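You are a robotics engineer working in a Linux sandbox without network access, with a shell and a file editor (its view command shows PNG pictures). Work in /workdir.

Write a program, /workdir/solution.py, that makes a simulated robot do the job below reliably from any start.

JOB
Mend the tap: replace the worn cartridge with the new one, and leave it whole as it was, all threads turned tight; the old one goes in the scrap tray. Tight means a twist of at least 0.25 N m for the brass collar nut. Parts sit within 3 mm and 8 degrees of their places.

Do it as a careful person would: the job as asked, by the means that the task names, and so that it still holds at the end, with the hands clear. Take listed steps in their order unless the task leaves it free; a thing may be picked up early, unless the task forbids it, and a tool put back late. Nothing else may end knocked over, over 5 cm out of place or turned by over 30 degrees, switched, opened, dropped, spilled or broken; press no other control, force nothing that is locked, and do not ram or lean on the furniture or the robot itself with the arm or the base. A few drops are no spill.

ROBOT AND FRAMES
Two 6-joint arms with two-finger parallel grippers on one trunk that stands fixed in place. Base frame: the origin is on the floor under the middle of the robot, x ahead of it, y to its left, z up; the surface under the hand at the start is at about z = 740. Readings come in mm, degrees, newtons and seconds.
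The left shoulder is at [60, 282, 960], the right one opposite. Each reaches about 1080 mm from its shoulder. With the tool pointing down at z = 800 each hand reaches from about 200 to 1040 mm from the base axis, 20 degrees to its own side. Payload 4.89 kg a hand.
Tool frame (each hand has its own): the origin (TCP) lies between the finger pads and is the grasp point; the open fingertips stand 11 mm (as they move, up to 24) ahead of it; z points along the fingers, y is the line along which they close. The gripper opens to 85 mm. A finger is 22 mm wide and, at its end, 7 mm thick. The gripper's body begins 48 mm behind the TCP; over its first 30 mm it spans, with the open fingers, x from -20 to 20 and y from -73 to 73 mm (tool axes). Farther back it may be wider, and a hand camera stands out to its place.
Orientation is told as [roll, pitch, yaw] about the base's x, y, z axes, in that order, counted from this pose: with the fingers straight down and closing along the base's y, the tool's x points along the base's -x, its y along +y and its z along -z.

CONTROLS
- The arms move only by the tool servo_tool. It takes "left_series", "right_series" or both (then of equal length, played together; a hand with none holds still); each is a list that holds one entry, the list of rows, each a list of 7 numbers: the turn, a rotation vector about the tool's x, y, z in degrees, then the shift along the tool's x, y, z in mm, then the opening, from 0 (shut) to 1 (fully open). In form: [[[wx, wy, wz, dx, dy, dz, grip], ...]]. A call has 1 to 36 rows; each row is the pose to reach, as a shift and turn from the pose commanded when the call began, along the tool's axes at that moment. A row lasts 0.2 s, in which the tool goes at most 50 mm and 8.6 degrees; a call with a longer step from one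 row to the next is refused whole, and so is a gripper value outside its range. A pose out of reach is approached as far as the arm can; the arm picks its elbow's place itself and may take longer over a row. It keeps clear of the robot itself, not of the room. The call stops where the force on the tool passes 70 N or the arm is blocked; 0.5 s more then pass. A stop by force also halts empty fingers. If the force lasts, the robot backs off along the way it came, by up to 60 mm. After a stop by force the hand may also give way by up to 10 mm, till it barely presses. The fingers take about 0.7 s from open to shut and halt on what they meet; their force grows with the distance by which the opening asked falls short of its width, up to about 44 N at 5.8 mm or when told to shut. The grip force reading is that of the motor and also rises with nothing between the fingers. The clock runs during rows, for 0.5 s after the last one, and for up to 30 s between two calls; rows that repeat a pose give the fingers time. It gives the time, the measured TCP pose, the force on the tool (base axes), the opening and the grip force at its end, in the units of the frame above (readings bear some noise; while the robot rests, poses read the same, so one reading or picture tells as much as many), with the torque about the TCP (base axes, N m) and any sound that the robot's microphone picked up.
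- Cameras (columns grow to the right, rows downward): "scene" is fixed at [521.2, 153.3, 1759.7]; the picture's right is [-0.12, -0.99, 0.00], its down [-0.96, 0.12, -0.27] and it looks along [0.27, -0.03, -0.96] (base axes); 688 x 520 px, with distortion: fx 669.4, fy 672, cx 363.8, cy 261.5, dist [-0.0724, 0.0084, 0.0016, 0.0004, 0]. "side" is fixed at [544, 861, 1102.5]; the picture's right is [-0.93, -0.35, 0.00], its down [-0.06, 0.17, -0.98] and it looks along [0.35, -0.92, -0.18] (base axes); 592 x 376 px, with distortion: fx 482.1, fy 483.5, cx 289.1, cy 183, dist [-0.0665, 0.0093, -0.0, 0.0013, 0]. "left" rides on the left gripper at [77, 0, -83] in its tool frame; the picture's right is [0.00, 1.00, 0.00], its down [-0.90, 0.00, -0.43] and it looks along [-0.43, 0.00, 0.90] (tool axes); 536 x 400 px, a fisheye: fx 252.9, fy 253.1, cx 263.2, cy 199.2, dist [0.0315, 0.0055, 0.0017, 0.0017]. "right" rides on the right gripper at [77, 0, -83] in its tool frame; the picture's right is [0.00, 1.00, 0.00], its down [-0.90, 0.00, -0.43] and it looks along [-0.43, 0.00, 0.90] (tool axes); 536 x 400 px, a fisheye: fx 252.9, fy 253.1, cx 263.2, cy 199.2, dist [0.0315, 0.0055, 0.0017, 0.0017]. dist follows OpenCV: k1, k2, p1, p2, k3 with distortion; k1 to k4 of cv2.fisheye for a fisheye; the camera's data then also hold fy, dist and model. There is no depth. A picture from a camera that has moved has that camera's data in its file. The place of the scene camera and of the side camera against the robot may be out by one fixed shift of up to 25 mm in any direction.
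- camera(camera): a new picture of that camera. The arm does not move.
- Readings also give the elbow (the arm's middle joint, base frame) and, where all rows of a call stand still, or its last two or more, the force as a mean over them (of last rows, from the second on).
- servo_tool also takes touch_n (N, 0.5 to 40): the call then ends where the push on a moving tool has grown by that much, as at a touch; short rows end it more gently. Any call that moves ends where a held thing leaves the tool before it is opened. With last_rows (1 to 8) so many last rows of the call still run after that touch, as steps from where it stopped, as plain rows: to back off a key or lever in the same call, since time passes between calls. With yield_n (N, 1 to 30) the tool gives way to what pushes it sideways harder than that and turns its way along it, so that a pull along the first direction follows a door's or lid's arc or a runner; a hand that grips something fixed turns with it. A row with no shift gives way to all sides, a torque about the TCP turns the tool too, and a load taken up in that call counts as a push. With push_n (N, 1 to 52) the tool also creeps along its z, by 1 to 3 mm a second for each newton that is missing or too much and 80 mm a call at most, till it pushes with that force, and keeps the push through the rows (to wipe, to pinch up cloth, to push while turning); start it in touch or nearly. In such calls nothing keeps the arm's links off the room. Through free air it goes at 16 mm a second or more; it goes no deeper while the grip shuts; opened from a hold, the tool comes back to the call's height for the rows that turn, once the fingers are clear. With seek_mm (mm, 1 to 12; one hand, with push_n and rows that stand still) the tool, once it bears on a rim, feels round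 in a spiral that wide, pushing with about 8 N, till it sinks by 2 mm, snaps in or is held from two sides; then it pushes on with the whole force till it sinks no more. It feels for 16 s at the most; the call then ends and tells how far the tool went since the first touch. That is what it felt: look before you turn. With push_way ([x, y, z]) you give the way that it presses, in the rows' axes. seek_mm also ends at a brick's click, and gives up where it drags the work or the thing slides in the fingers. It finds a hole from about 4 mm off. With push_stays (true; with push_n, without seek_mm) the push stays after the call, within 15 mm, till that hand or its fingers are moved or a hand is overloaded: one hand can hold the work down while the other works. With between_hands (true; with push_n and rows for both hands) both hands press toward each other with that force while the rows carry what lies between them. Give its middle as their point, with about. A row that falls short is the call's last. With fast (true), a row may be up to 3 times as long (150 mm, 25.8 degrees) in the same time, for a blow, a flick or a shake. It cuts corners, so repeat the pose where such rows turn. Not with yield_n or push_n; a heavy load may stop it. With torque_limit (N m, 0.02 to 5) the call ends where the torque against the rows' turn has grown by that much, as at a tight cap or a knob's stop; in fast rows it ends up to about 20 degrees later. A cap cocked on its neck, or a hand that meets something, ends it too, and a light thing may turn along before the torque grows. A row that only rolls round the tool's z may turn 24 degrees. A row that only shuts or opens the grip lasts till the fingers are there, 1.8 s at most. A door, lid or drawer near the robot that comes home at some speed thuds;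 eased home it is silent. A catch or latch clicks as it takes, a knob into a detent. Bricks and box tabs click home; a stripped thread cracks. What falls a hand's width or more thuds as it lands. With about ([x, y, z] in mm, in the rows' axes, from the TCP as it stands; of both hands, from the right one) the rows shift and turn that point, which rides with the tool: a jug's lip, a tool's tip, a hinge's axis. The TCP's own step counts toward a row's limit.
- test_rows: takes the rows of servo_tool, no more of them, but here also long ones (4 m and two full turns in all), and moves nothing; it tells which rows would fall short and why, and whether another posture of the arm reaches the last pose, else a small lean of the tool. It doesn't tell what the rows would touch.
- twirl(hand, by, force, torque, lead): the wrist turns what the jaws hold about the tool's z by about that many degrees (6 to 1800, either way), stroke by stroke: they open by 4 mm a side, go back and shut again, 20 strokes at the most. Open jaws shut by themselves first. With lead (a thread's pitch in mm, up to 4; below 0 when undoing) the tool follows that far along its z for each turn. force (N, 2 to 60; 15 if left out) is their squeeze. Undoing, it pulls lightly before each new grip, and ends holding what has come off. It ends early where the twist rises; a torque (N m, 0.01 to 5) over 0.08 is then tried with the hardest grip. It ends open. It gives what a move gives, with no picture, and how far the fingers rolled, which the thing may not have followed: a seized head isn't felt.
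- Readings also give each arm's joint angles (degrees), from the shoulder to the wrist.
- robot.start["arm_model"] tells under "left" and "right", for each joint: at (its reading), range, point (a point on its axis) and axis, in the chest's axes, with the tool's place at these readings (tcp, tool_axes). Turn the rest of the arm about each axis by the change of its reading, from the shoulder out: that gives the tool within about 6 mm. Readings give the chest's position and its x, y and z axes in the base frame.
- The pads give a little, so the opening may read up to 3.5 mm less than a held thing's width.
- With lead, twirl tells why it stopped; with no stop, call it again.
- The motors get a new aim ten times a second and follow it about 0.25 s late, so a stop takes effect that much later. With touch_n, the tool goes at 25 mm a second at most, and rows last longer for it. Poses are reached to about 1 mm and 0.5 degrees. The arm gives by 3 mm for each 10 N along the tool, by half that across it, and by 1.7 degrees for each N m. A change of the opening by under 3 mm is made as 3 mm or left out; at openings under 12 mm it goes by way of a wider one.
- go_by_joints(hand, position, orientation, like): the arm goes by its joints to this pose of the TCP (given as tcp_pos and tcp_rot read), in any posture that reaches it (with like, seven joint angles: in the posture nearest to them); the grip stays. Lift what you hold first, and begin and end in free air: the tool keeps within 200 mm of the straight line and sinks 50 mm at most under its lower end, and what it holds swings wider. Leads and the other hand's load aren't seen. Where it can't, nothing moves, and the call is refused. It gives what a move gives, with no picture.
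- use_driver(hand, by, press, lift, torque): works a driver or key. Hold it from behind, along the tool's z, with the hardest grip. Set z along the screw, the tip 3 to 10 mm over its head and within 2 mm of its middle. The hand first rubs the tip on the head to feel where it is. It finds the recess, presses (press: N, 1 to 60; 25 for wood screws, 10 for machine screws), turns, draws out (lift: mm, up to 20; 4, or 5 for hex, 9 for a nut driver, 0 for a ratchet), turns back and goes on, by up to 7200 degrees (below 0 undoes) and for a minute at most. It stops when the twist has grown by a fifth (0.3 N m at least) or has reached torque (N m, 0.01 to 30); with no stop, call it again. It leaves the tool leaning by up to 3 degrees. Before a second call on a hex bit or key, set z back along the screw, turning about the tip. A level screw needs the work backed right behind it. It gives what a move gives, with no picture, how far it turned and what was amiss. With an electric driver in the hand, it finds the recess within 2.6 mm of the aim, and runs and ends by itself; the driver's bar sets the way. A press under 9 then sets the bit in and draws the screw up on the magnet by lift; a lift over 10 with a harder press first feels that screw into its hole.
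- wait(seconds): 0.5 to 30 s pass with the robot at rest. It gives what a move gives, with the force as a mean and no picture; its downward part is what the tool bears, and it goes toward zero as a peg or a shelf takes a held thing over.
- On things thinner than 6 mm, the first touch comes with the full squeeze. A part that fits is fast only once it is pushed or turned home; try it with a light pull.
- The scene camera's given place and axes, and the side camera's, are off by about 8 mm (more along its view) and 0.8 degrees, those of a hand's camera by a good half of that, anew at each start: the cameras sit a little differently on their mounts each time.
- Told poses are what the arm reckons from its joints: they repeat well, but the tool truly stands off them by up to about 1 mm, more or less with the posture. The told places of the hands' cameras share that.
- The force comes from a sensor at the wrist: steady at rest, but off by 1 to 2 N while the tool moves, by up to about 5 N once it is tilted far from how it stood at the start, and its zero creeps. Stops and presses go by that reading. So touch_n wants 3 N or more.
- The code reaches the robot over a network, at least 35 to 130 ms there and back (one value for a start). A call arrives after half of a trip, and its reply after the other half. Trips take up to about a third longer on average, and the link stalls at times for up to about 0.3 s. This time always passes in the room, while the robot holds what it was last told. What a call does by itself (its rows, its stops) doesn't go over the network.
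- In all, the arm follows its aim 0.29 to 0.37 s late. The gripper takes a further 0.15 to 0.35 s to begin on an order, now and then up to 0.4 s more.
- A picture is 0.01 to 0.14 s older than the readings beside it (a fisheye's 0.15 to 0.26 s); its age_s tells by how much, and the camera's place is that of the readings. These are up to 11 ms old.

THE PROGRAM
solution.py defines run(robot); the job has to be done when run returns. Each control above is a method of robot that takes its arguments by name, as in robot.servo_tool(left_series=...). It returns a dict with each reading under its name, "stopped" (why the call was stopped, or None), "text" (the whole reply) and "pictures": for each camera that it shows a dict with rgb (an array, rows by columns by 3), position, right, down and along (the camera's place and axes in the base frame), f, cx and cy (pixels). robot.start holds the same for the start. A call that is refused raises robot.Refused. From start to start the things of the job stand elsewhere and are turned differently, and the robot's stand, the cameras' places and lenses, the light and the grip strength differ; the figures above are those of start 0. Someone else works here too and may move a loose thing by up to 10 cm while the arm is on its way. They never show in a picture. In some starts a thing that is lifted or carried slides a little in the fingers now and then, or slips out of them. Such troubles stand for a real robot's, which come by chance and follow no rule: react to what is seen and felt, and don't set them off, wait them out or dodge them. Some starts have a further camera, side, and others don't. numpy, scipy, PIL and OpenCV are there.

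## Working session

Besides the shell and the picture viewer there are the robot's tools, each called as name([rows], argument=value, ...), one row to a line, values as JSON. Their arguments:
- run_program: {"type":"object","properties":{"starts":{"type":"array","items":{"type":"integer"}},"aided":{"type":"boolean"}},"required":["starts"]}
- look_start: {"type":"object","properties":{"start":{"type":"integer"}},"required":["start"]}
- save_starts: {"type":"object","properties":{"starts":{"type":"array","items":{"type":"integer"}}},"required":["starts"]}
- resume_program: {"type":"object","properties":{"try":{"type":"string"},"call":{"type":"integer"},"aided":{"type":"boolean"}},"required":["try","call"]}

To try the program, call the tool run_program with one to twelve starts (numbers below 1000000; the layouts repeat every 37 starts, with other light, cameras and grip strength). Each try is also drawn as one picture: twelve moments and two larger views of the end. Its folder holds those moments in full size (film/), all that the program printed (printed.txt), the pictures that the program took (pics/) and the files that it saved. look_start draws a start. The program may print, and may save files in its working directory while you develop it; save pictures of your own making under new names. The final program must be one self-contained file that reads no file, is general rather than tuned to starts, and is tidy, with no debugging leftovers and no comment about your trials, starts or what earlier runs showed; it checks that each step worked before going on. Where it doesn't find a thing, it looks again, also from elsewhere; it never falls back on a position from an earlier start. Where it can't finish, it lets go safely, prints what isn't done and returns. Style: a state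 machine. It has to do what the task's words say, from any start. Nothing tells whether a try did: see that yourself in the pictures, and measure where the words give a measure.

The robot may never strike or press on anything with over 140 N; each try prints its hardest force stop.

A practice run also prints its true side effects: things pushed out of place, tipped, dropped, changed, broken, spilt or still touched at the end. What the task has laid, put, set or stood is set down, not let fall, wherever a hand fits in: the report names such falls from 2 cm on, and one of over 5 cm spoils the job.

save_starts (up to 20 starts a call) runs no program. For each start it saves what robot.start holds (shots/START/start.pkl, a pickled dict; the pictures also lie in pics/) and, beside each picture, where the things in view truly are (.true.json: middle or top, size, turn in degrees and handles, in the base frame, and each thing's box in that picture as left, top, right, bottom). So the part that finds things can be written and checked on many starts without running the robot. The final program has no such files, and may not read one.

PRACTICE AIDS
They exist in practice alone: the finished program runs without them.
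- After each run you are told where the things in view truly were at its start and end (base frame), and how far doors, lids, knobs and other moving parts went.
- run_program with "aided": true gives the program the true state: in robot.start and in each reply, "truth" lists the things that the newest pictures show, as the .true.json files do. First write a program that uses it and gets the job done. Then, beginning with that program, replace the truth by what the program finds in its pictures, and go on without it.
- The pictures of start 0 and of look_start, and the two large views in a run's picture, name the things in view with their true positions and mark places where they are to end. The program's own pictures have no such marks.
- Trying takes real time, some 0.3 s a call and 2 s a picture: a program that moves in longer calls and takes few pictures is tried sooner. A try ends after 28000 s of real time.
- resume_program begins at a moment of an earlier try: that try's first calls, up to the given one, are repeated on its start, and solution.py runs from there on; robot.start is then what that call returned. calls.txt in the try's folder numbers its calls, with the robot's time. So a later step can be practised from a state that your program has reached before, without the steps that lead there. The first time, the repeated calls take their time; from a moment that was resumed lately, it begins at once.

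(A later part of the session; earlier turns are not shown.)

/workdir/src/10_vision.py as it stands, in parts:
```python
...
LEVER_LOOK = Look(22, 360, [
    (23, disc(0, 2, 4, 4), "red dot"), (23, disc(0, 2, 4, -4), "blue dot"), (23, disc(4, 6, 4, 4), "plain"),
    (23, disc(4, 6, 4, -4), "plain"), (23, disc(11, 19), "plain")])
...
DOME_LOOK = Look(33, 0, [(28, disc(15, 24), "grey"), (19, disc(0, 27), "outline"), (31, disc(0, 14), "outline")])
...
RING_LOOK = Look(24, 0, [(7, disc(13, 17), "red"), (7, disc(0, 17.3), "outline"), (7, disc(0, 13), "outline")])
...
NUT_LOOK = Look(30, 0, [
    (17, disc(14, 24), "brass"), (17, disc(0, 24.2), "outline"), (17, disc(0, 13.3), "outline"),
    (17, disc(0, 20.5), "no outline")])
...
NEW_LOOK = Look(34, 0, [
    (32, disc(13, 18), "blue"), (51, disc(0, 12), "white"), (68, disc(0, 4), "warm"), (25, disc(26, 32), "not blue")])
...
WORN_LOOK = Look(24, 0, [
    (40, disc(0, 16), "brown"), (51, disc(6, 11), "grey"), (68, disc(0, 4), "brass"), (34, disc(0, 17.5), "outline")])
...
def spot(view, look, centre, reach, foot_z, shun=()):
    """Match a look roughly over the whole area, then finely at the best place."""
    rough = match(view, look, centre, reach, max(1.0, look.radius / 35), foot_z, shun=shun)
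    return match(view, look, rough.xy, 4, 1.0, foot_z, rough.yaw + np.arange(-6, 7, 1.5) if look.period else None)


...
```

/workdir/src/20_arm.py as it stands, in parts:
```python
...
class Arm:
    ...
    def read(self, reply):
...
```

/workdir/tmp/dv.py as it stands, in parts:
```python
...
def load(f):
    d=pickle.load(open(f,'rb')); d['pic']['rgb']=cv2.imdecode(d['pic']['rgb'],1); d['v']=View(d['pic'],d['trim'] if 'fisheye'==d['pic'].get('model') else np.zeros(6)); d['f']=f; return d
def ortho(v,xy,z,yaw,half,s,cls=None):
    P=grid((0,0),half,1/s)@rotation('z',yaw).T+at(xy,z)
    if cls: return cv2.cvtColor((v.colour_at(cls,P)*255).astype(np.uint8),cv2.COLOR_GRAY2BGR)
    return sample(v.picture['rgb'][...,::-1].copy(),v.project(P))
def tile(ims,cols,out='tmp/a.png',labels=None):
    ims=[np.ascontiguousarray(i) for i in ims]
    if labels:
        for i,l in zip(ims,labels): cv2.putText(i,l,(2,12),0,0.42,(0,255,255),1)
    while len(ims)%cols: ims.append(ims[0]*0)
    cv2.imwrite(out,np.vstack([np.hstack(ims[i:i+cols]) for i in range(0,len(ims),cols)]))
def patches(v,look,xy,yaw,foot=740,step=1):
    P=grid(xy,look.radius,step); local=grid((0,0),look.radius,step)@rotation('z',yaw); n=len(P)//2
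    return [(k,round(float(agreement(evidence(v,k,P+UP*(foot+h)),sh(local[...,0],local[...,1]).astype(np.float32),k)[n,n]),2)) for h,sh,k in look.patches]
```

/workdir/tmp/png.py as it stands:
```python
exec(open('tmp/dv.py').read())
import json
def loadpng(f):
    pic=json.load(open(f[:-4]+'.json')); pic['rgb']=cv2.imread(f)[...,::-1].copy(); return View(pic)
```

View /workdir/tmp/a.png

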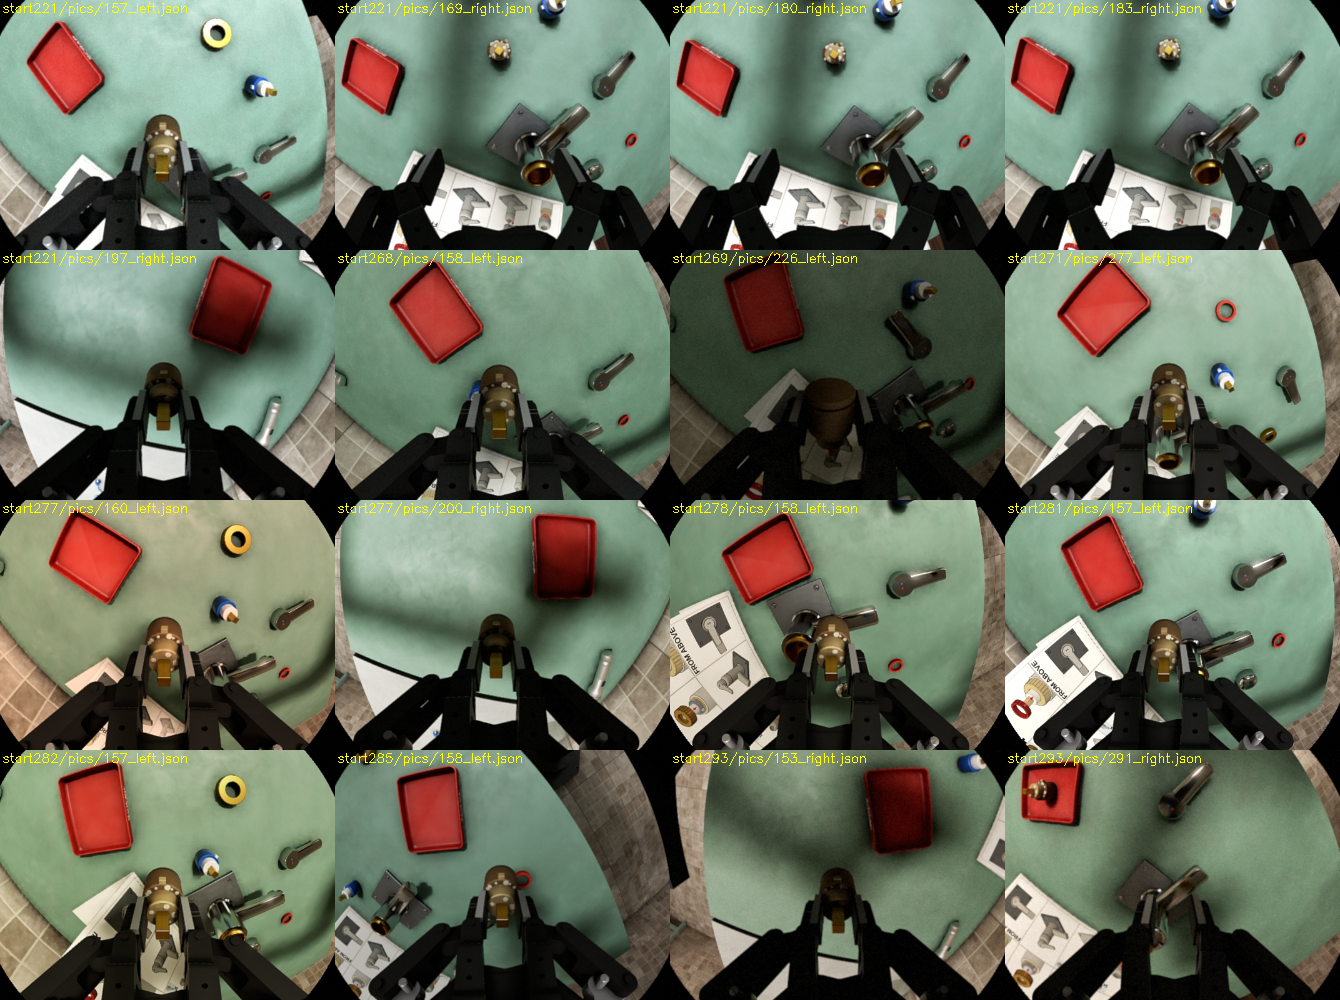

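run_program(starts=[335,336,337,338,339,340,341,344,346,347,348,349])

```text
start 335: the program ran to its end; ended at 649 s after 278 calls; force stops 0; side effects: none; picture: runs/042_start335/film.png
truly, at the start (base frame, mm): new cartridge middle [588.0, -63.0, 775.0], turned 8.0 degrees; chrome dome cover middle [756.0, 66.0, 844.0], turned -101.0 degrees; chrome tap lever middle [725.0, 72.0, 875.0], turned -101.0 degrees; scrap tray inside top [718.0, -126.0, 744.0], turned 17.0 degrees; scrap tray middle [718.0, -126.0, 751.0], turned 17.0 degrees
truly, at the end (base frame, mm): new cartridge middle [755.0, 66.0, 841.0], turned -99.0 degrees; chrome dome cover middle [756.0, 66.0, 844.0], turned -101.0 degrees; chrome tap lever middle [725.0, 73.0, 876.0], turned -102.0 degrees; worn cartridge middle [716.0, -125.0, 779.0], turned -129.0 degrees; scrap tray inside top [718.0, -126.0, 744.0], turned 17.0 degrees
The tap is mended.

start 336: the program ran to its end; ended at 652 s after 280 calls; force stops 0; side effects: none; picture: runs/042_start336/film.png
truly, at the start (base frame, mm): new cartridge middle [531.0, 27.0, 775.0], turned -154.0 degrees; chrome dome cover middle [731.0, 117.0, 844.0], turned -91.0 degrees; chrome tap lever middle [699.0, 117.0, 875.0], turned -91.0 degrees; scrap tray inside top [755.0, -215.0, 744.0], turned -98.0 degrees; scrap tray middle [755.0, -215.0, 751.0], turned -98.0 degrees; tap leaflet middle [961.0, 100.0, 873.0], turned -91.0 degrees
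truly, at the end (base frame, mm): new cartridge middle [730.0, 116.0, 841.0], turned -93.0 degrees; chrome dome cover middle [731.0, 117.0, 844.0], turned -91.0 degrees; chrome tap lever middle [699.0, 118.0, 875.0], turned -93.0 degrees; worn cartridge middle [742.0, -202.0, 779.0], turned -135.0 degrees; scrap tray inside top [755.0, -215.0, 744.0], turned -98.0 degrees
The tap is mended.

start 337: the program ran to its end; ended at 687 s after 291 calls; force stops 1, the hardest at 70 N; side effects: none; picture: runs/042_start337/film.png
truly, at the start (base frame, mm): new cartridge middle [751.0, 117.0, 775.0], turned 65.0 degrees; chrome dome cover middle [792.0, 288.0, 844.0], turned -83.0 degrees; chrome tap lever middle [761.0, 284.0, 875.0], turned -83.0 degrees; scrap tray inside top [889.0, -52.0, 744.0], turned -106.0 degrees
truly, at the end (base frame, mm): new cartridge middle [791.0, 288.0, 841.0], turned -82.0 degrees; chrome dome cover middle [792.0, 288.0, 844.0], turned -83.0 degrees; chrome tap lever middle [762.0, 284.0, 875.0], turned -83.0 degrees; worn cartridge middle [874.0, -43.0, 779.0], turned -119.0 degrees; scrap tray inside top [889.0, -52.0, 744.0], turned -106.0 degrees
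The tap is mended.

start 338: the program ran to its end; ended at 699 s after 314 calls; force stops 0; side effects: none; picture: runs/042_start338/film.png
truly, at the start (base frame, mm): new cartridge middle [904.0, 245.0, 775.0], turned -138.0 degrees; chrome dome cover middle [800.0, 219.0, 844.0], turned -77.0 degrees; chrome tap lever middle [769.0, 213.0, 875.0], turned -77.0 degrees; scrap tray inside top [788.0, -39.0, 744.0], turned 132.0 degrees
truly, at the end (base frame, mm): new cartridge middle [799.0, 219.0, 841.0], turned -79.0 degrees; red stop ring middle [800.0, 220.0, 849.0], turned -78.0 degrees; chrome dome cover middle [800.0, 219.0, 844.0], turned -77.0 degrees; chrome tap lever middle [769.0, 214.0, 875.0], turned -79.0 degrees; worn cartridge middle [787.0, -38.0, 779.0], turned -122.0 degrees; scrap tray inside top [788.0, -39.0, 744.0], turned 132.0 degrees
The lever slipped out of the fingers.
The tap is mended.

start 339: the program ran to its end; ended at 637 s after 282 calls; force stops 0; side effects: none; picture: runs/042_start339/film.png
truly, at the start (base frame, mm): new cartridge middle [615.0, 87.0, 775.0], turned 50.0 degrees; chrome dome cover middle [745.0, 48.0, 844.0], turned -94.0 degrees; chrome tap lever middle [713.0, 50.0, 875.0], turned -94.0 degrees; scrap tray inside top [786.0, -130.0, 744.0], turned -89.0 degrees
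truly, at the end (base frame, mm): new cartridge middle [744.0, 48.0, 841.0], turned -94.0 degrees; chrome dome cover middle [745.0, 48.0, 844.0], turned -95.0 degrees; chrome tap lever middle [713.0, 50.0, 875.0], turned -95.0 degrees; worn cartridge middle [783.0, -128.0, 779.0], turned -127.0 degrees; scrap tray inside top [786.0, -130.0, 744.0], turned -89.0 degrees
The tap is mended.

start 340: the program ran to its end; ended at 882 s after 378 calls; force stops 0; side effects: none; picture: runs/042_start340/film.png
truly, at the start (base frame, mm): new cartridge middle [865.0, -118.0, 775.0], turned -168.0 degrees; chrome dome cover middle [830.0, 110.0, 844.0], turned -97.0 degrees; chrome tap lever middle [799.0, 114.0, 875.0], turned -97.0 degrees; scrap tray inside top [713.0, -222.0, 744.0], turned -106.0 degrees; scrap tray middle [713.0, -222.0, 751.0], turned -106.0 degrees
truly, at the end (base frame, mm): new cartridge middle [829.0, 110.0, 841.0], turned -99.0 degrees; chrome dome cover middle [830.0, 110.0, 844.0], turned -97.0 degrees; chrome tap lever middle [799.0, 115.0, 875.0], turned -99.0 degrees; worn cartridge middle [702.0, -209.0, 779.0], turned -134.0 degrees; scrap tray inside top [713.0, -222.0, 744.0], turned -106.0 degrees
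The lever slipped out of the fingers.
The lever slipped out of the fingers.
The tap is mended.

start 341: the program ran to its end; ended at 791 s after 352 calls; force stops 0; side effects: none; picture: runs/042_start341/film.png
truly, at the start (base frame, mm): new cartridge middle [511.0, 259.0, 775.0], turned -56.0 degrees; chrome dome cover middle [683.0, 330.0, 844.0], turned -79.0 degrees; chrome tap lever middle [652.0, 324.0, 875.0], turned -79.0 degrees; scrap tray inside top [737.0, 3.0, 744.0], turned -55.0 degrees; scrap tray middle [737.0, 3.0, 751.0], turned -55.0 degrees
truly, at the end (base frame, mm): new cartridge middle [682.0, 330.0, 841.0], turned -80.0 degrees; chrome dome cover middle [683.0, 330.0, 844.0], turned -82.0 degrees; chrome tap lever middle [652.0, 324.0, 875.0], turned -79.0 degrees; worn cartridge middle [735.0, 3.0, 779.0], turned -121.0 degrees; scrap tray inside top [737.0, 3.0, 744.0], turned -55.0 degrees
The collar nut slipped out of the fingers.
The new cartridge slipped out of the fingers.
The dome cover slipped out of the fingers.
The tap is mended.

start 344: the program ran to its end; ended at 678 s after 288 calls; force stops 0; side effects: none; picture: runs/042_start344/film.png
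truly, at the start (base frame, mm): new cartridge middle [933.0, 195.0, 775.0], turned -25.0 degrees; chrome dome cover middle [836.0, 224.0, 844.0], turned -84.0 degrees; chrome tap lever middle [804.0, 221.0, 875.0], turned -84.0 degrees; scrap tray inside top [852.0, -20.0, 744.0], turned -150.0 degrees
truly, at the end (base frame, mm): new cartridge middle [835.0, 224.0, 841.0], turned -84.0 degrees; chrome dome cover middle [836.0, 224.0, 844.0], turned -84.0 degrees; chrome tap lever middle [804.0, 221.0, 875.0], turned -85.0 degrees; worn cartridge middle [849.0, -19.0, 779.0], turned -119.0 degrees; scrap tray inside top [852.0, -20.0, 744.0], turned -150.0 degrees
The tap is mended.

start 346: the program ran to its end; ended at 680 s after 301 calls; force stops 0; side effects: none; picture: runs/042_start346/film.png
truly, at the start (base frame, mm): new cartridge middle [737.0, 114.0, 775.0], turned 66.0 degrees; chrome dome cover middle [723.0, 278.0, 844.0], turned -85.0 degrees; chrome tap lever middle [692.0, 276.0, 875.0], turned -85.0 degrees; scrap tray inside top [652.0, -77.0, 744.0], turned -57.0 degrees; scrap tray middle [652.0, -77.0, 751.0], turned -57.0 degrees
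truly, at the end (base frame, mm): new cartridge middle [723.0, 278.0, 841.0], turned -85.0 degrees; chrome dome cover middle [723.0, 278.0, 844.0], turned -84.0 degrees; chrome tap lever middle [692.0, 276.0, 875.0], turned -85.0 degrees; worn cartridge middle [651.0, -75.0, 779.0], turned -130.0 degrees; scrap tray inside top [652.0, -77.0, 744.0], turned -57.0 degrees
The tap is mended.

start 347: the program ran to its end; ended at 743 s after 315 calls; force stops 0; side effects: none; picture: runs/042_start347/film.png
truly, at the start (base frame, mm): new cartridge middle [889.0, -335.0, 775.0], turned -114.0 degrees; chrome dome cover middle [877.0, -142.0, 844.0], turned -104.0 degrees; chrome tap lever middle [847.0, -134.0, 875.0], turned -104.0 degrees; scrap tray inside top [705.0, -223.0, 744.0], turned 110.0 degrees; scrap tray middle [705.0, -223.0, 751.0], turned 110.0 degrees
truly, at the end (base frame, mm): new cartridge middle [876.0, -141.0, 841.0], turned -103.0 degrees; chrome dome cover middle [877.0, -142.0, 844.0], turned -104.0 degrees; chrome tap lever middle [847.0, -134.0, 875.0], turned -104.0 degrees; worn cartridge middle [702.0, -225.0, 779.0], turned -73.0 degrees; scrap tray inside top [705.0, -223.0, 744.0], turned 110.0 degrees
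The tap is mended.

start 348: the program ran to its end; ended at 704 s after 291 calls; force stops 0; side effects: none; picture: runs/042_start348/film.png
truly, at the start (base frame, mm): new cartridge middle [773.0, 236.0, 775.0], turned 121.0 degrees; chrome dome cover middle [880.0, 144.0, 844.0], turned -92.0 degrees; chrome tap lever middle [848.0, 145.0, 875.0], turned -92.0 degrees; scrap tray inside top [821.0, -112.0, 744.0], turned -69.0 degrees; scrap tray middle [821.0, -112.0, 751.0], turned -69.0 degrees
truly, at the end (base frame, mm): new cartridge middle [879.0, 144.0, 841.0], turned -93.0 degrees; chrome dome cover middle [880.0, 144.0, 844.0], turned -92.0 degrees; chrome tap lever middle [849.0, 145.0, 875.0], turned -92.0 degrees; worn cartridge middle [806.0, -102.0, 779.0], turned -130.0 degrees; scrap tray inside top [821.0, -112.0, 744.0], turned -69.0 degrees
The tap is mended.

start 349: the program ran to its end; ended at 692 s after 310 calls; force stops 0; side effects: none; picture: runs/042_start349/film.png
truly, at the start (base frame, mm): new cartridge middle [803.0, 163.0, 775.0], turned -69.0 degrees; chrome dome cover middle [797.0, 304.0, 844.0], turned -75.0 degrees; chrome tap lever middle [766.0, 296.0, 875.0], turned -75.0 degrees; scrap tray inside top [816.0, -40.0, 744.0], turned -89.0 degrees; scrap tray middle [816.0, -40.0, 751.0], turned -89.0 degrees
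truly, at the end (base frame, mm): new cartridge middle [796.0, 304.0, 841.0], turned -75.0 degrees; chrome dome cover middle [797.0, 304.0, 844.0], turned -76.0 degrees; chrome tap lever middle [767.0, 297.0, 875.0], turned -76.0 degrees; worn cartridge middle [813.0, -37.0, 779.0], turned -121.0 degrees; scrap tray inside top [816.0, -40.0, 744.0], turned -89.0 degrees
The tap is mended.
```

run_program(starts=[370,371,387,390,391,394,395,397,398,399,400,401])

```text
start 370: the program ran to its end; ended at 680 s after 292 calls; force stops 0; side effects: none; picture: runs/043_start370/film.png
truly, at the start (base frame, mm): new cartridge middle [776.0, 62.0, 775.0], turned 113.0 degrees; chrome dome cover middle [840.0, 199.0, 844.0], turned -83.0 degrees; chrome tap lever middle [808.0, 195.0, 875.0], turned -83.0 degrees; scrap tray inside top [860.0, -129.0, 744.0], turned -95.0 degrees
truly, at the end (base frame, mm): new cartridge middle [839.0, 199.0, 841.0], turned -85.0 degrees; chrome dome cover middle [840.0, 199.0, 844.0], turned -83.0 degrees; chrome tap lever middle [808.0, 196.0, 875.0], turned -84.0 degrees; worn cartridge middle [847.0, -119.0, 779.0], turned -124.0 degrees; scrap tray inside top [860.0, -129.0, 744.0], turned -95.0 degrees
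The tap is mended.

start 371: the program ran to its end; ended at 762 s after 353 calls; force stops 0; side effects: none; picture: runs/043_start371/film.png
truly, at the start (base frame, mm): new cartridge middle [736.0, -120.0, 775.0], turned -109.0 degrees; chrome dome cover middle [777.0, 50.0, 844.0], turned -98.0 degrees; chrome tap lever middle [746.0, 55.0, 875.0], turned -98.0 degrees; scrap tray inside top [606.0, -44.0, 744.0], turned -55.0 degrees; scrap tray middle [606.0, -44.0, 751.0], turned -55.0 degrees
truly, at the end (base frame, mm): new cartridge middle [776.0, 50.0, 841.0], turned -97.0 degrees; chrome dome cover middle [777.0, 50.0, 844.0], turned -98.0 degrees; chrome tap lever middle [746.0, 55.0, 875.0], turned -98.0 degrees; worn cartridge middle [605.0, -42.0, 779.0], turned -136.0 degrees; scrap tray inside top [606.0, -44.0, 744.0], turned -55.0 degrees
The collar nut slipped out of the fingers.
The collar nut slipped out of the fingers.
The tap is mended.

start 387: the program ran to its end; ended at 665 s after 288 calls; force stops 0; side effects: none; picture: runs/043_start387/film.png
truly, at the start (base frame, mm): new cartridge middle [690.0, 50.0, 775.0], turned -178.0 degrees; chrome dome cover middle [719.0, 192.0, 844.0], turned -80.0 degrees; chrome tap lever middle [688.0, 187.0, 875.0], turned -80.0 degrees; scrap tray inside top [791.0, -97.0, 744.0], turned -68.0 degrees
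truly, at the end (base frame, mm): new cartridge middle [718.0, 192.0, 841.0], turned -81.0 degrees; chrome dome cover middle [719.0, 192.0, 844.0], turned -80.0 degrees; chrome tap lever middle [688.0, 187.0, 875.0], turned -81.0 degrees; worn cartridge middle [790.0, -95.0, 779.0], turned -125.0 degrees; scrap tray inside top [791.0, -97.0, 744.0], turned -68.0 degrees
The tap is mended.

start 390: the program ran to its end; ended at 662 s after 288 calls; force stops 0; side effects: none; picture: runs/043_start390/film.png
truly, at the start (base frame, mm): new cartridge middle [854.0, 224.0, 775.0], turned -48.0 degrees; chrome dome cover middle [858.0, 348.0, 844.0], turned -81.0 degrees; chrome tap lever middle [827.0, 343.0, 875.0], turned -81.0 degrees; scrap tray inside top [879.0, 54.0, 744.0], turned -74.0 degrees
truly, at the end (base frame, mm): new cartridge middle [857.0, 347.0, 841.0], turned -83.0 degrees; chrome dome cover middle [858.0, 348.0, 844.0], turned -81.0 degrees; chrome tap lever middle [827.0, 343.0, 875.0], turned -81.0 degrees; worn cartridge middle [875.0, 57.0, 779.0], turned -113.0 degrees; scrap tray inside top [879.0, 54.0, 744.0], turned -74.0 degrees
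The tap is mended.

start 391: the program ran to its end; ended at 682 s after 292 calls; force stops 0; side effects: none; picture: runs/043_start391/film.png
truly, at the start (base frame, mm): new cartridge middle [816.0, -49.0, 775.0], turned -12.0 degrees; chrome dome cover middle [820.0, 68.0, 844.0], turned -98.0 degrees; chrome tap lever middle [788.0, 72.0, 875.0], turned -98.0 degrees; scrap tray inside top [700.0, -164.0, 744.0], turned 96.0 degrees
truly, at the end (base frame, mm): new cartridge middle [818.0, 68.0, 841.0], turned -98.0 degrees; chrome dome cover middle [820.0, 68.0, 844.0], turned -98.0 degrees; chrome tap lever middle [789.0, 73.0, 875.0], turned -99.0 degrees; worn cartridge middle [698.0, -162.0, 779.0], turned -132.0 degrees; scrap tray inside top [700.0, -164.0, 744.0], turned 96.0 degrees
The tap is mended.

start 394: the program ran to its end; ended at 501 s after 257 calls; force stops 0; side effects: none; picture: runs/043_start394/film.png
truly, at the start (base frame, mm): new cartridge middle [865.0, 179.0, 775.0], turned -83.0 degrees; chrome dome cover middle [831.0, 330.0, 844.0], turned -75.0 degrees; chrome tap lever middle [801.0, 322.0, 875.0], turned -75.0 degrees; scrap tray inside top [894.0, -1.0, 744.0], turned -95.0 degrees
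truly, at the end (base frame, mm): new cartridge middle [865.0, 179.0, 775.0], turned -83.0 degrees; red stop ring middle [651.0, 460.0, 744.0], turned -75.0 degrees; brass collar nut middle [702.0, 85.0, 748.0], turned 44.0 degrees; chrome dome cover middle [771.0, 505.0, 756.0], turned -75.0 degrees; chrome tap lever middle [627.0, 262.0, 754.0], turned -75.0 degrees; worn cartridge middle [879.0, 7.0, 779.0], turned -117.0 degrees; scrap tray inside top [894.0, -1.0, 744.0], turned -95.0 degrees
Cannot go on: the worn cartridge is not to be found.
Not done: worn cartridge to be put in the scrap tray.
Not done: new cartridge to be put on the tap.
Not done: collar nut to be put on the tap.
Not done: stop ring to be put on the tap.
Not done: dome cover to be put on the tap.
Not done: lever to be put on the tap.

start 395: the program ran to its end; ended at 658 s after 288 calls; force stops 0; side effects: none; picture: runs/043_start395/film.png
truly, at the start (base frame, mm): new cartridge middle [881.0, 63.0, 775.0], turned 34.0 degrees; chrome dome cover middle [899.0, 217.0, 844.0], turned -86.0 degrees; chrome tap lever middle [868.0, 214.0, 875.0], turned -86.0 degrees; scrap tray inside top [701.0, 81.0, 744.0], turned 108.0 degrees
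truly, at the end (base frame, mm): new cartridge middle [898.0, 216.0, 841.0], turned -85.0 degrees; chrome dome cover middle [899.0, 217.0, 844.0], turned -86.0 degrees; chrome tap lever middle [869.0, 214.0, 875.0], turned -86.0 degrees; worn cartridge middle [700.0, 83.0, 779.0], turned -118.0 degrees; scrap tray inside top [701.0, 81.0, 744.0], turned 108.0 degrees
The tap is mended.

start 397: the program ran to its end; ended at 673 s after 286 calls; force stops 0; side effects: none; picture: runs/043_start397/film.png
truly, at the start (base frame, mm): new cartridge middle [615.0, 206.0, 775.0], turned 28.0 degrees; chrome dome cover middle [758.0, 240.0, 844.0], turned -84.0 degrees; chrome tap lever middle [727.0, 237.0, 875.0], turned -84.0 degrees; scrap tray inside top [814.0, -71.0, 744.0], turned -92.0 degrees; scrap tray middle [814.0, -71.0, 751.0], turned -92.0 degrees
truly, at the end (base frame, mm): new cartridge middle [757.0, 240.0, 841.0], turned -84.0 degrees; chrome dome cover middle [758.0, 240.0, 844.0], turned -84.0 degrees; chrome tap lever middle [727.0, 237.0, 875.0], turned -84.0 degrees; worn cartridge middle [811.0, -68.0, 779.0], turned -123.0 degrees; scrap tray inside top [814.0, -71.0, 744.0], turned -92.0 degrees
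The tap is mended.

start 398: the program ran to its end; ended at 729 s after 326 calls; force stops 0; side effects: none; picture: runs/043_start398/film.png
truly, at the start (base frame, mm): new cartridge middle [668.0, 116.0, 775.0], turned -107.0 degrees; chrome dome cover middle [745.0, 279.0, 844.0], turned -80.0 degrees; chrome tap lever middle [714.0, 274.0, 875.0], turned -80.0 degrees; scrap tray inside top [781.0, 1.0, 744.0], turned -86.0 degrees; scrap tray middle [781.0, 1.0, 751.0], turned -86.0 degrees
truly, at the end (base frame, mm): new cartridge middle [744.0, 279.0, 841.0], turned -81.0 degrees; chrome dome cover middle [745.0, 279.0, 844.0], turned -81.0 degrees; chrome tap lever middle [714.0, 274.0, 875.0], turned -81.0 degrees; worn cartridge middle [780.0, 4.0, 779.0], turned -120.0 degrees; scrap tray inside top [781.0, 1.0, 744.0], turned -86.0 degrees
The new cartridge slipped out of the fingers.
The collar nut slipped out of the fingers.
The tap is mended.

start 399: the program ran to its end; ended at 694 s after 294 calls; force stops 0; side effects: none; picture: runs/043_start399/film.png
truly, at the start (base frame, mm): new cartridge middle [737.0, 122.0, 775.0], turned 147.0 degrees; chrome dome cover middle [889.0, 100.0, 844.0], turned -92.0 degrees; chrome tap lever middle [857.0, 102.0, 875.0], turned -92.0 degrees; scrap tray inside top [814.0, -112.0, 744.0], turned -75.0 degrees
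truly, at the end (base frame, mm): new cartridge middle [888.0, 100.0, 841.0], turned -96.0 degrees; chrome dome cover middle [889.0, 100.0, 844.0], turned -93.0 degrees; chrome tap lever middle [858.0, 103.0, 875.0], turned -94.0 degrees; worn cartridge middle [797.0, -100.0, 779.0], turned -124.0 degrees; scrap tray inside top [814.0, -112.0, 744.0], turned -75.0 degrees
The tap is mended.

start 400: the program ran to its end; ended at 712 s after 305 calls; force stops 0; side effects: none; picture: runs/043_start400/film.png
truly, at the start (base frame, mm): new cartridge middle [552.0, -5.0, 775.0], turned 47.0 degrees; chrome dome cover middle [772.0, 108.0, 844.0], turned -93.0 degrees; chrome tap lever middle [740.0, 110.0, 875.0], turned -93.0 degrees; scrap tray inside top [758.0, -92.0, 744.0], turned -83.0 degrees; scrap tray middle [758.0, -92.0, 751.0], turned -83.0 degrees
truly, at the end (base frame, mm): new cartridge middle [771.0, 108.0, 841.0], turned -93.0 degrees; chrome dome cover middle [772.0, 108.0, 844.0], turned -94.0 degrees; chrome tap lever middle [741.0, 111.0, 876.0], turned -96.0 degrees; worn cartridge middle [756.0, -90.0, 779.0], turned -121.0 degrees; scrap tray inside top [758.0, -92.0, 744.0], turned -83.0 degrees
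The collar nut slipped out of the fingers.
The tap is mended.

start 401: the program ran to its end; ended at 727 s after 307 calls; force stops 0; side effects: none; picture: runs/043_start401/film.png
truly, at the start (base frame, mm): new cartridge middle [720.0, 121.0, 775.0], turned 97.0 degrees; chrome dome cover middle [837.0, 116.0, 844.0], turned -102.0 degrees; chrome tap lever middle [806.0, 123.0, 875.0], turned -102.0 degrees; scrap tray inside top [763.0, -127.0, 744.0], turned 54.0 degrees; scrap tray middle [763.0, -127.0, 751.0], turned 54.0 degrees
truly, at the end (base frame, mm): new cartridge middle [836.0, 117.0, 841.0], turned -102.0 degrees; chrome dome cover middle [837.0, 116.0, 844.0], turned -102.0 degrees; chrome tap lever middle [806.0, 124.0, 875.0], turned -103.0 degrees; worn cartridge middle [761.0, -123.0, 779.0], turned -127.0 degrees; scrap tray inside top [763.0, -127.0, 744.0], turned 54.0 degrees
The tap is mended.
```

```bash
cd /workdir && cat > tmp/x.py <<'E'
exec(open('tmp/png.py').read())
ims=[];labs=[];o=[]
xy=np.array([879.,7])
for f in sorted(glob.glob('runs/043_start394/pics/*.png')):
    if int(f.split('/')[-1][:3])<100: continue
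    v=loadpng(f)
    s=spot(v,WORN_LOOK,xy,20,740); s2=spot(v,WORN_LOOK,xy,20,744)
    print(f[-14:],v.position,round(s.score,2),round(s2.score,2),s.xy,patches(v,WORN_LOOK,s.xy,0))
    ims.append(cv2.resize(v.picture['rgb'][...,::-1],(335,250)));labs.append(f[-14:]); o.append(cv2.resize(ortho(v,xy,790,0,50,4),(250,250)))
tile([np.hstack(p) for p in zip(ims,o)][:8],2,labels=labs)
E
python3 tmp/x.py
```

```text
s/159_left.png [ 787.    43.7 1008.6] 0.0 0.0 [879.   7.] [('brown', 0.0), ('grey', 0.0), ('brass', 0.0), ('outline', 0.0)]
s/163_left.png [805.3  44.  967.5] 0.55 0.57 [901.   1.] [('brown', 0.9), ('grey', 0.49), ('brass', 0.92), ('outline', 0.41)]
/173_right.png [ 894.6   -0.9 1009.7] 0.41 0.41 [878.   7.] [('brown', 0.99), ('grey', 0.1), ('brass', 1.0), ('outline', 0.72)]
/178_scene.png [ 444.5 -144.4 2075.5] 0.81 0.81 [880.   1.] [('brown', 0.84), ('grey', 0.77), ('brass', 0.98), ('outline', 0.84)]
s/182_left.png [ 349.3  705.6 1008.3] 0.0 0.0 [879.   7.] [('brown', 0.0), ('grey', 0.0), ('brass', 0.0), ('outline', 0.0)]
s/185_left.png [ 766.5  239.4 1008.6] 0.74 0.73 [879.   1.] [('brown', 0.87), ('grey', 0.66), ('brass', 0.92), ('outline', 0.76)]
s/188_left.png [ 777.8  327.4 1009. ] 0.72 0.72 [877.  -2.] [('brown', 0.89), ('grey', 0.66), ('brass', 0.99), ('outline', 0.63)]
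s/192_left.png [ 797.3  320.3 1008.5] 0.67 0.68 [877.  -1.] [('brown', 0.9), ('grey', 0.63), ('brass', 0.98), ('outline', 0.55)]
s/195_left.png [ 920.7  266.8 1008.8] 0.0 0.0 [879.   7.] [('brown', 0.0), ('grey', 0.0), ('brass', 0.0), ('outline', 0.0)]
s/198_left.png [ 861.4  360.5 1009. ] 0.0 0.0 [874.  30.] [('brown', 0.2), ('grey', 0.4), ('brass', 0.0), ('outline', 0.3)]
s/202_left.png [ 878.4  428.7 1009. ] 0.0 0.0 [879.   7.] [('brown', 0.0), ('grey', 0.0), ('brass', 0.0), ('outline', 0.0)]
s/205_left.png [ 730.6  376.5 1008.8] 0.75 0.76 [879.  -3.] [('brown', 0.87), ('grey', 0.62), ('brass', 0.98), ('outline', 0.8)]
/210_right.png [ 894.2   -1.3 1009.5] 0.44 0.43 [878.   8.] [('brown', 0.98), ('grey', 0.13), ('brass', 1.0), ('outline', 0.67)]
/214_right.png [ 894.8 -101.2 1009.3] 0.34 0.35 [878.  11.] [('brown', 0.94), ('grey', 0.1), ('brass', 1.0), ('outline', 0.41)]
s/229_left.png [ 751.4  389.1 1008.9] 0.65 0.62 [881.  -2.] [('brown', 0.85), ('grey', 0.65), ('brass', 0.77), ('outline', 0.65)]
/234_scene.png [ 444.5 -144.4 2075.5] 0.81 0.81 [880.   1.] [('brown', 0.84), ('grey', 0.77), ('brass', 0.98), ('outline', 0.83)]
s/237_left.png [ 347.8  704.7 1007.6] 0.0 0.0 [879.   7.] [('brown', 0.0), ('grey', 0.0), ('brass', 0.0), ('outline', 0.0)]
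s/240_left.png [ 766.3  239.1 1008.9] 0.74 0.73 [879.   1.] [('brown', 0.88), ('grey', 0.63), ('brass', 0.95), ('outline', 0.76)]
s/243_left.png [ 776.5  326.3 1008.5] 0.7 0.7 [877.   0.] [('brown', 0.88), ('grey', 0.63), ('brass', 1.0), ('outline', 0.61)]
s/247_left.png [ 920.9  264.8 1009. ] 0.0 0.0 [879.   7.] [('brown', 0.0), ('grey', 0.0), ('brass', 0.0), ('outline', 0.0)]
s/250_left.png [ 857.8  364.2 1009.6] 0.0 0.0 [862.  25.] [('brown', 0.15), ('grey', 0.2), ('brass', 0.0), ('outline', 0.22)]
s/253_left.png [ 877.2  428.1 1009.3] 0.0 0.0 [879.   7.] [('brown', 0.0), ('grey', 0.0), ('brass', 0.0), ('outline', 0.0)]
s/256_left.png [ 730.3  375.9 1008.7] 0.76 0.76 [879.  -3.] [('brown', 0.88), ('grey', 0.65), ('brass', 0.97), ('outline', 0.79)]
/262_right.png [ 894.    -1.4 1008.3] 0.42 0.42 [878.   8.] [('brown', 0.99), ('grey', 0.12), ('brass', 1.0), ('outline', 0.62)]
s/267_left.png [ 751.1  288.2 1008.2] 0.71 0.71 [880.  -2.] [('brown', 0.88), ('grey', 0.65), ('brass', 0.95), ('outline', 0.65)]
s/270_left.png [ 760.6  314.9 1008.6] 0.72 0.72 [878.   0.] [('brown', 0.87), ('grey', 0.68), ('brass', 0.98), ('outline', 0.64)]
s/273_left.png [ 750.   487.9 1008.9] 0.0 0.0 [879.   7.] [('brown', 0.0), ('grey', 0.0), ('brass', 0.0), ('outline', 0.0)]
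s/277_left.png [ 348.   603.4 1007.7] 0.0 0.0 [879.   7.] [('brown', 0.0), ('grey', 0.0), ('brass', 0.0), ('outline', 0.0)]
s/280_left.png [ 347.5  804.4 1007.8] 0.0 0.0 [879.   7.] [('brown', 0.0), ('grey', 0.0), ('brass', 0.0), ('outline', 0.0)]
s/283_left.png [ 851.1   69.3 1008.7] 0.42 0.41 [883.  12.] [('brown', 0.54), ('grey', 0.42), ('brass', 0.58), ('outline', 0.56)]
s/286_left.png [ 679.2  117.1 1008. ] 0.01 0.01 [868.   6.] [('brown', 0.02), ('grey', 0.15), ('brass', 0.0), ('outline', 0.22)]
s/289_left.png [ 578.   262.8 1008.6] 0.0 0.0 [871.  18.] [('brown', 0.01), ('grey', 0.61), ('brass', 0.0), ('outline', 0.03)]
s/293_left.png [ 594.6  440.8 1008.3] 0.71 0.71 [883.  -5.] [('brown', 0.87), ('grey', 0.65), ('brass', 0.97), ('outline', 0.65)]
s/296_left.png [ 721.4  565.2 1009.2] 0.0 0.0 [879.   7.] [('brown', 0.0), ('grey', 0.0), ('brass', 0.0), ('outline', 0.0)]
```

View /workdir/tmp/a.png

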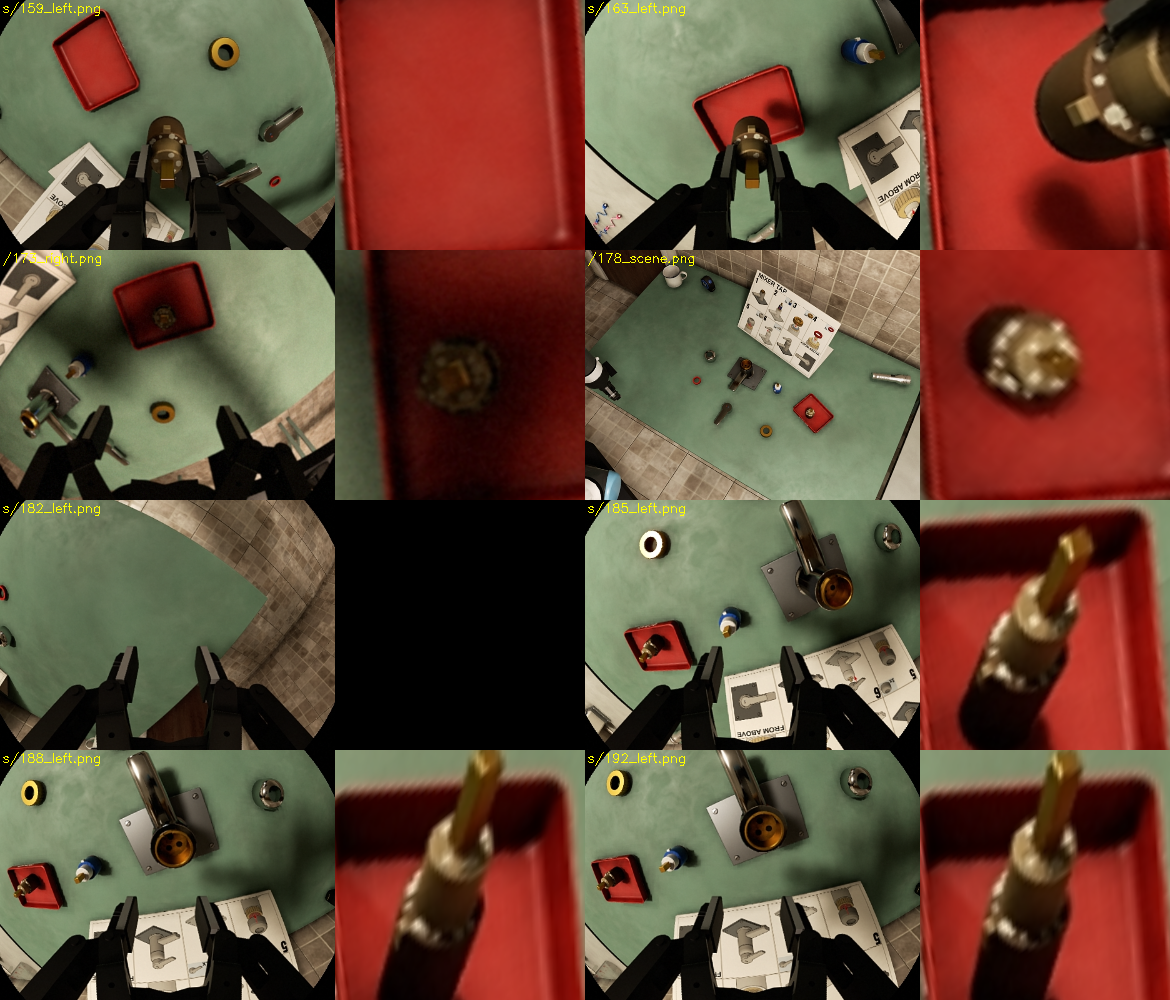

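```bash
cd /workdir && nproc; ls runs | wc -l; ls runs | cut -c1-3 | uniq -c | tr '\n' ' '; ls runs/033_start112 | head; ls runs/033_start112/pics | wc -l; cat src/90_dev.py; cat tmp/ls7.py | head -60
```

```text
2
261
      1 003       1 004       1 005       1 006       1 007       1 008       1 009       1 010       3 011       4 012       4 013      12 014      12 015      12 016       4 017      12 018       2 019      12 020       4 021       4 022       4 023       4 024      12 025       2 026       5 027       5 028       1 029       1 030       8 031      12 032      12 033      12 034       2 035      12 036      10 037       6 038      12 039      12 040      12 041      12 042      12 043 005_dev_lever.pkl
008_gauge_lever.pkl
011_gauge_lever.pkl
014_gauge_lever.pkl
017_gauge_lever.pkl
021_gauge_lever.pkl
024_gauge_lever.pkl
027_gauge_lever.pkl
067_look_from_above_dome.pkl
070_look_from_above_dome.pkl
74


# ======================================================================= DEV ONLY
import pickle, time, sys
np.set_printoptions(suppress=True, precision=2, linewidth=200)
_DEV = {'job': None, 'n': 0, 'truth': [], 'state': '', 'log': open('log.txt', 'w')}
_NAMES = {'lever': 'chrome tap lever', 'dome cover': 'chrome dome cover', 'stop ring': 'red stop ring', 'collar nut': 'brass collar nut', 'worn cartridge': 'worn cartridge', 'new cartridge': 'new cartridge'}
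def L(*a):
    print(*a, file=_DEV['log'], flush=True)
def _true(part):
    for t in _DEV['truth']:
        if t['name'] == _NAMES[part.name]:
            yaw = t['yaw'] + 90; c = np.array(t['centre'][:2], float)
            c = c + heading(yaw) * {'lever': 31.5, 'worn cartridge': 1.5, 'new cartridge': 1.5}.get(part.name, 0)
            return c, t['foot_top_z'][0], wrap(yaw), t['tilt']
class _Proxy:
    def __init__(s, r): s.r = r; s.start = r.start; s.Refused = r.Refused; s.last = None
    def __getattr__(s, name):
        def call(**kw):
            _DEV['n'] += 1
            if _DEV['n'] > DEV_MAX: raise SystemError('too many calls')
            o = getattr(s.r, name)(**kw); job = _DEV['job']
            if 'truth' in o: _DEV['truth'] = o['truth']
            side = kw.get('hand') or kw.get('camera') or ('left' if 'left_series' in kw else 'right')
            f = sys._getframe(1); who = []
            while f and len(who) < 8:
                if f.f_code.co_name not in ('play', 'move', 'follow', 'go', '<listcomp>', '<genexpr>', 'wrapped', 'run', '<module>') and f.f_code.co_filename == call.__code__.co_filename: who.append(f.f_code.co_name)
                f = f.f_back
            tr = _true(job.part)
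            if name == 'camera':
                who += ['dev', 'dev']; p = dict(o['pictures'][side]); tag = '%03d_%s_%s' % (_DEV['n'], who[1] if who[0] == 'look' and who[1] != 'look_down_at' else who[min(2, len(who) - 1)], job.part.name.split()[0])
                p['rgb'] = cv2.imencode('.png', p['rgb'])[1]
                pickle.dump(dict(pic=p, pose=job.arm.pose, trim=job.arm.trim, truth=o.get('truth'), tr=tr, twist=job.part.twist, xy=job.part.xy, tap=getattr(job, 'tap', None) and (job.tap.xy, job.tap.yaw)), open(tag + '.pkl', 'wb'))
                L('   PIC', tag, tr or ''); return o
            p = np.array(o[side + '_tcp_pos']); r = np.array(o[side + '_tcp_rot'])
            rel = ''
            if tr:
                d = tr[0] - p[:2]; rel = '| part x%.1f y%.1f h%.1f yaw%.0f tilt%d foot%d' % (d @ heading(r[2]), d @ heading(r[2] + 90), p[2] - tr[1], wrap(tr[2] - r[2]), tr[3], tr[1])
            ex = {k: v for k, v in o.items() if not k.startswith(('left', 'right', 'chest', 'text', 'truth', 'pictures', 'stop', 'time'))}
            g = {k: v for k, v in kw.items() if k in ('touch_n', 'torque_limit', 'push_n', 'by')}
            L('%3d t%.0f %s %s' % (_DEV['n'], o['time'], side[0], '<'.join(who[:2])), g or '', p.round(1), r.round(1), 'F', np.round(o[side + '_ft_force'], 0).astype(int), 'Tz', o[side + '_torque'][2], 'w', o[side + '_width'], rel, (o.get('stopped') or '').replace('the force on the tool changed by as much as was asked', 'TOUCH').split('; the commanded')[0][:150], ex or '')
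            return o
        return call
def _wrapf(name):
    f = globals()[name]
    def wrapped(*a, **k):
        r = f(*a, **k)
        if sys._getframe(1).f_code.co_name == 'spot': return r
        L('     ', name, [n for n, v in globals().items() if len(a) > 1 and v is a[1]], r); return r
    globals()[name] = wrapped
for _n in ('match', 'spot', 'trace_upright', 'lug_sighting', 'fit_trim'):
    if _n in globals(): _wrapf(_n)
def _wrapm(name, state):
    f = getattr(Repair, name)
    def wrapped(s, *a, **k):
        if state and name != 'choose':
            L('==', name.upper(), s.part.name); _DEV['state'] += ' ' + name + ('(%s)' % s.part.name.split()[0] if name in ('take_off', 'find') else '')
        r = f(s, *a, **k)
        if not state: L('     ', name, r)
        if name == 'gauge': L('   TAP', s.tap)
        if name in ('take_off', 'pick_up') and s.arm.held_width and DEV_PICS: s.arm.look()
        return r
    setattr(Repair, name, wrapped)
for _s in State:
    if _s is not State.END: _wrapm(_s.name.lower(), True)
for _n in ('feel_foot', 'plan_grip', 'bare_spot', 'in_tray', 'way_out'):
    if hasattr(Repair, _n): _wrapm(_n, False)
DEV_PICS = False; DEV_MAX = 650
def run(robot):
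    t0 = time.time()
    job = _DEV['job'] = Repair(_Proxy(robot))
    try: job.run()
    finally: L('STATES', _DEV['state']); print('real %.0f' % (time.time() - t0))
__name__='x'
exec(open('tmp/tl.py').read())
ims=[];lab=[]
for f,t,off in cases('lever',50):
    if t['tilt']<135: continue
    d=load(f); c=np.array(t['centre'][:2]); lk=LEVER_FLIPPED_LOOK
    s=match(d['v'],lk,c,9,1,740,t['yaw']+90+np.r_[-3,0,3,177,180,183])
    print(f[5:20],round(s.score,2),int(length(s.xy-c)),[a for _,a in patches(d['v'],lk,s.xy,s.yaw)])
    im=np.ascontiguousarray(ortho(d['v'],s.xy,755,s.yaw,66,2.2))
    ims.append(im[75:215]); lab.append(f[5:20])
tile(ims,4,labels=lab)
```

```bash
cd /workdir && cat > tmp/mg.py <<'E'
exec(open('tmp/png.py').read())
import os
from multiprocessing import Pool
cv2.setNumThreads(1)
LK=dict(lever=LEVER_LOOK,dome=DOME_LOOK,ring=RING_LOOK,nut=NUT_LOOK,worn=WORN_LOOK,new=NEW_LOOK)
def job(f):
    v=loadpng(f); xy=v.position[:2]; out={}
    for n,lk in LK.items():
        s=spot(v,lk,xy,28,740); out[n]=(s.score,s.xy,s.yaw)
    return f,out
if __name__=='__main__':
    db=pickle.load(open('tmp/mg.pkl','rb')) if os.path.exists('tmp/mg.pkl') else {}
    fs=[]
    for d in sorted(glob.glob('runs/0*')):
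        if int(d[5:8])<20: continue
        for j in sorted(glob.glob(d+'/pics/*t.json')):
            if int(j.split('/')[-1][:3])<40 or j[:-5]+'.png' in db: continue
            p=json.load(open(j))
            if abs(p['position'][2]-1009)<4: fs.append(j[:-5]+'.png')
    print(len(fs))
    with Pool(2) as P: db.update(P.map(job,fs,20))
    pickle.dump(db,open('tmp/mg.pkl','wb'))
E
time python3 tmp/mg.py
cat > tmp/mg2.py <<'E'
exec(open('tmp/png.py').read())
db=pickle.load(open('tmp/mg.pkl','rb'))
by={}
for f,o in db.items():
    n=max(o,key=lambda k:o[k][0]); by.setdefault(n,[]).append((o[n][0],f))
for n,l in by.items():
    print(n,len(l),np.histogram([a for a,_ in l],[0,.2,.3,.4,.5,.6,.7,.8,.9,1,2])[0])
E
python3 tmp/mg2.py
```

```text
2511
ring 343 [  5   4  11  26  49  13   0   3   6 226]
lever 567 [ 71  37  85  89  39  12   3  63 168   0]
worn 273 [  6   7   9  31  29  62 111  18   0   0]
new 266 [  2   0   1   3  12  30 187  31   0   0]
nut 220 [  7   0   2   1   1   1  16  31  43 118]
dome 842 [219 100 101 118  62   9  53  71 101   8]
real	8m8.013s
user	15m50.814s
sys	0m5.333s
```

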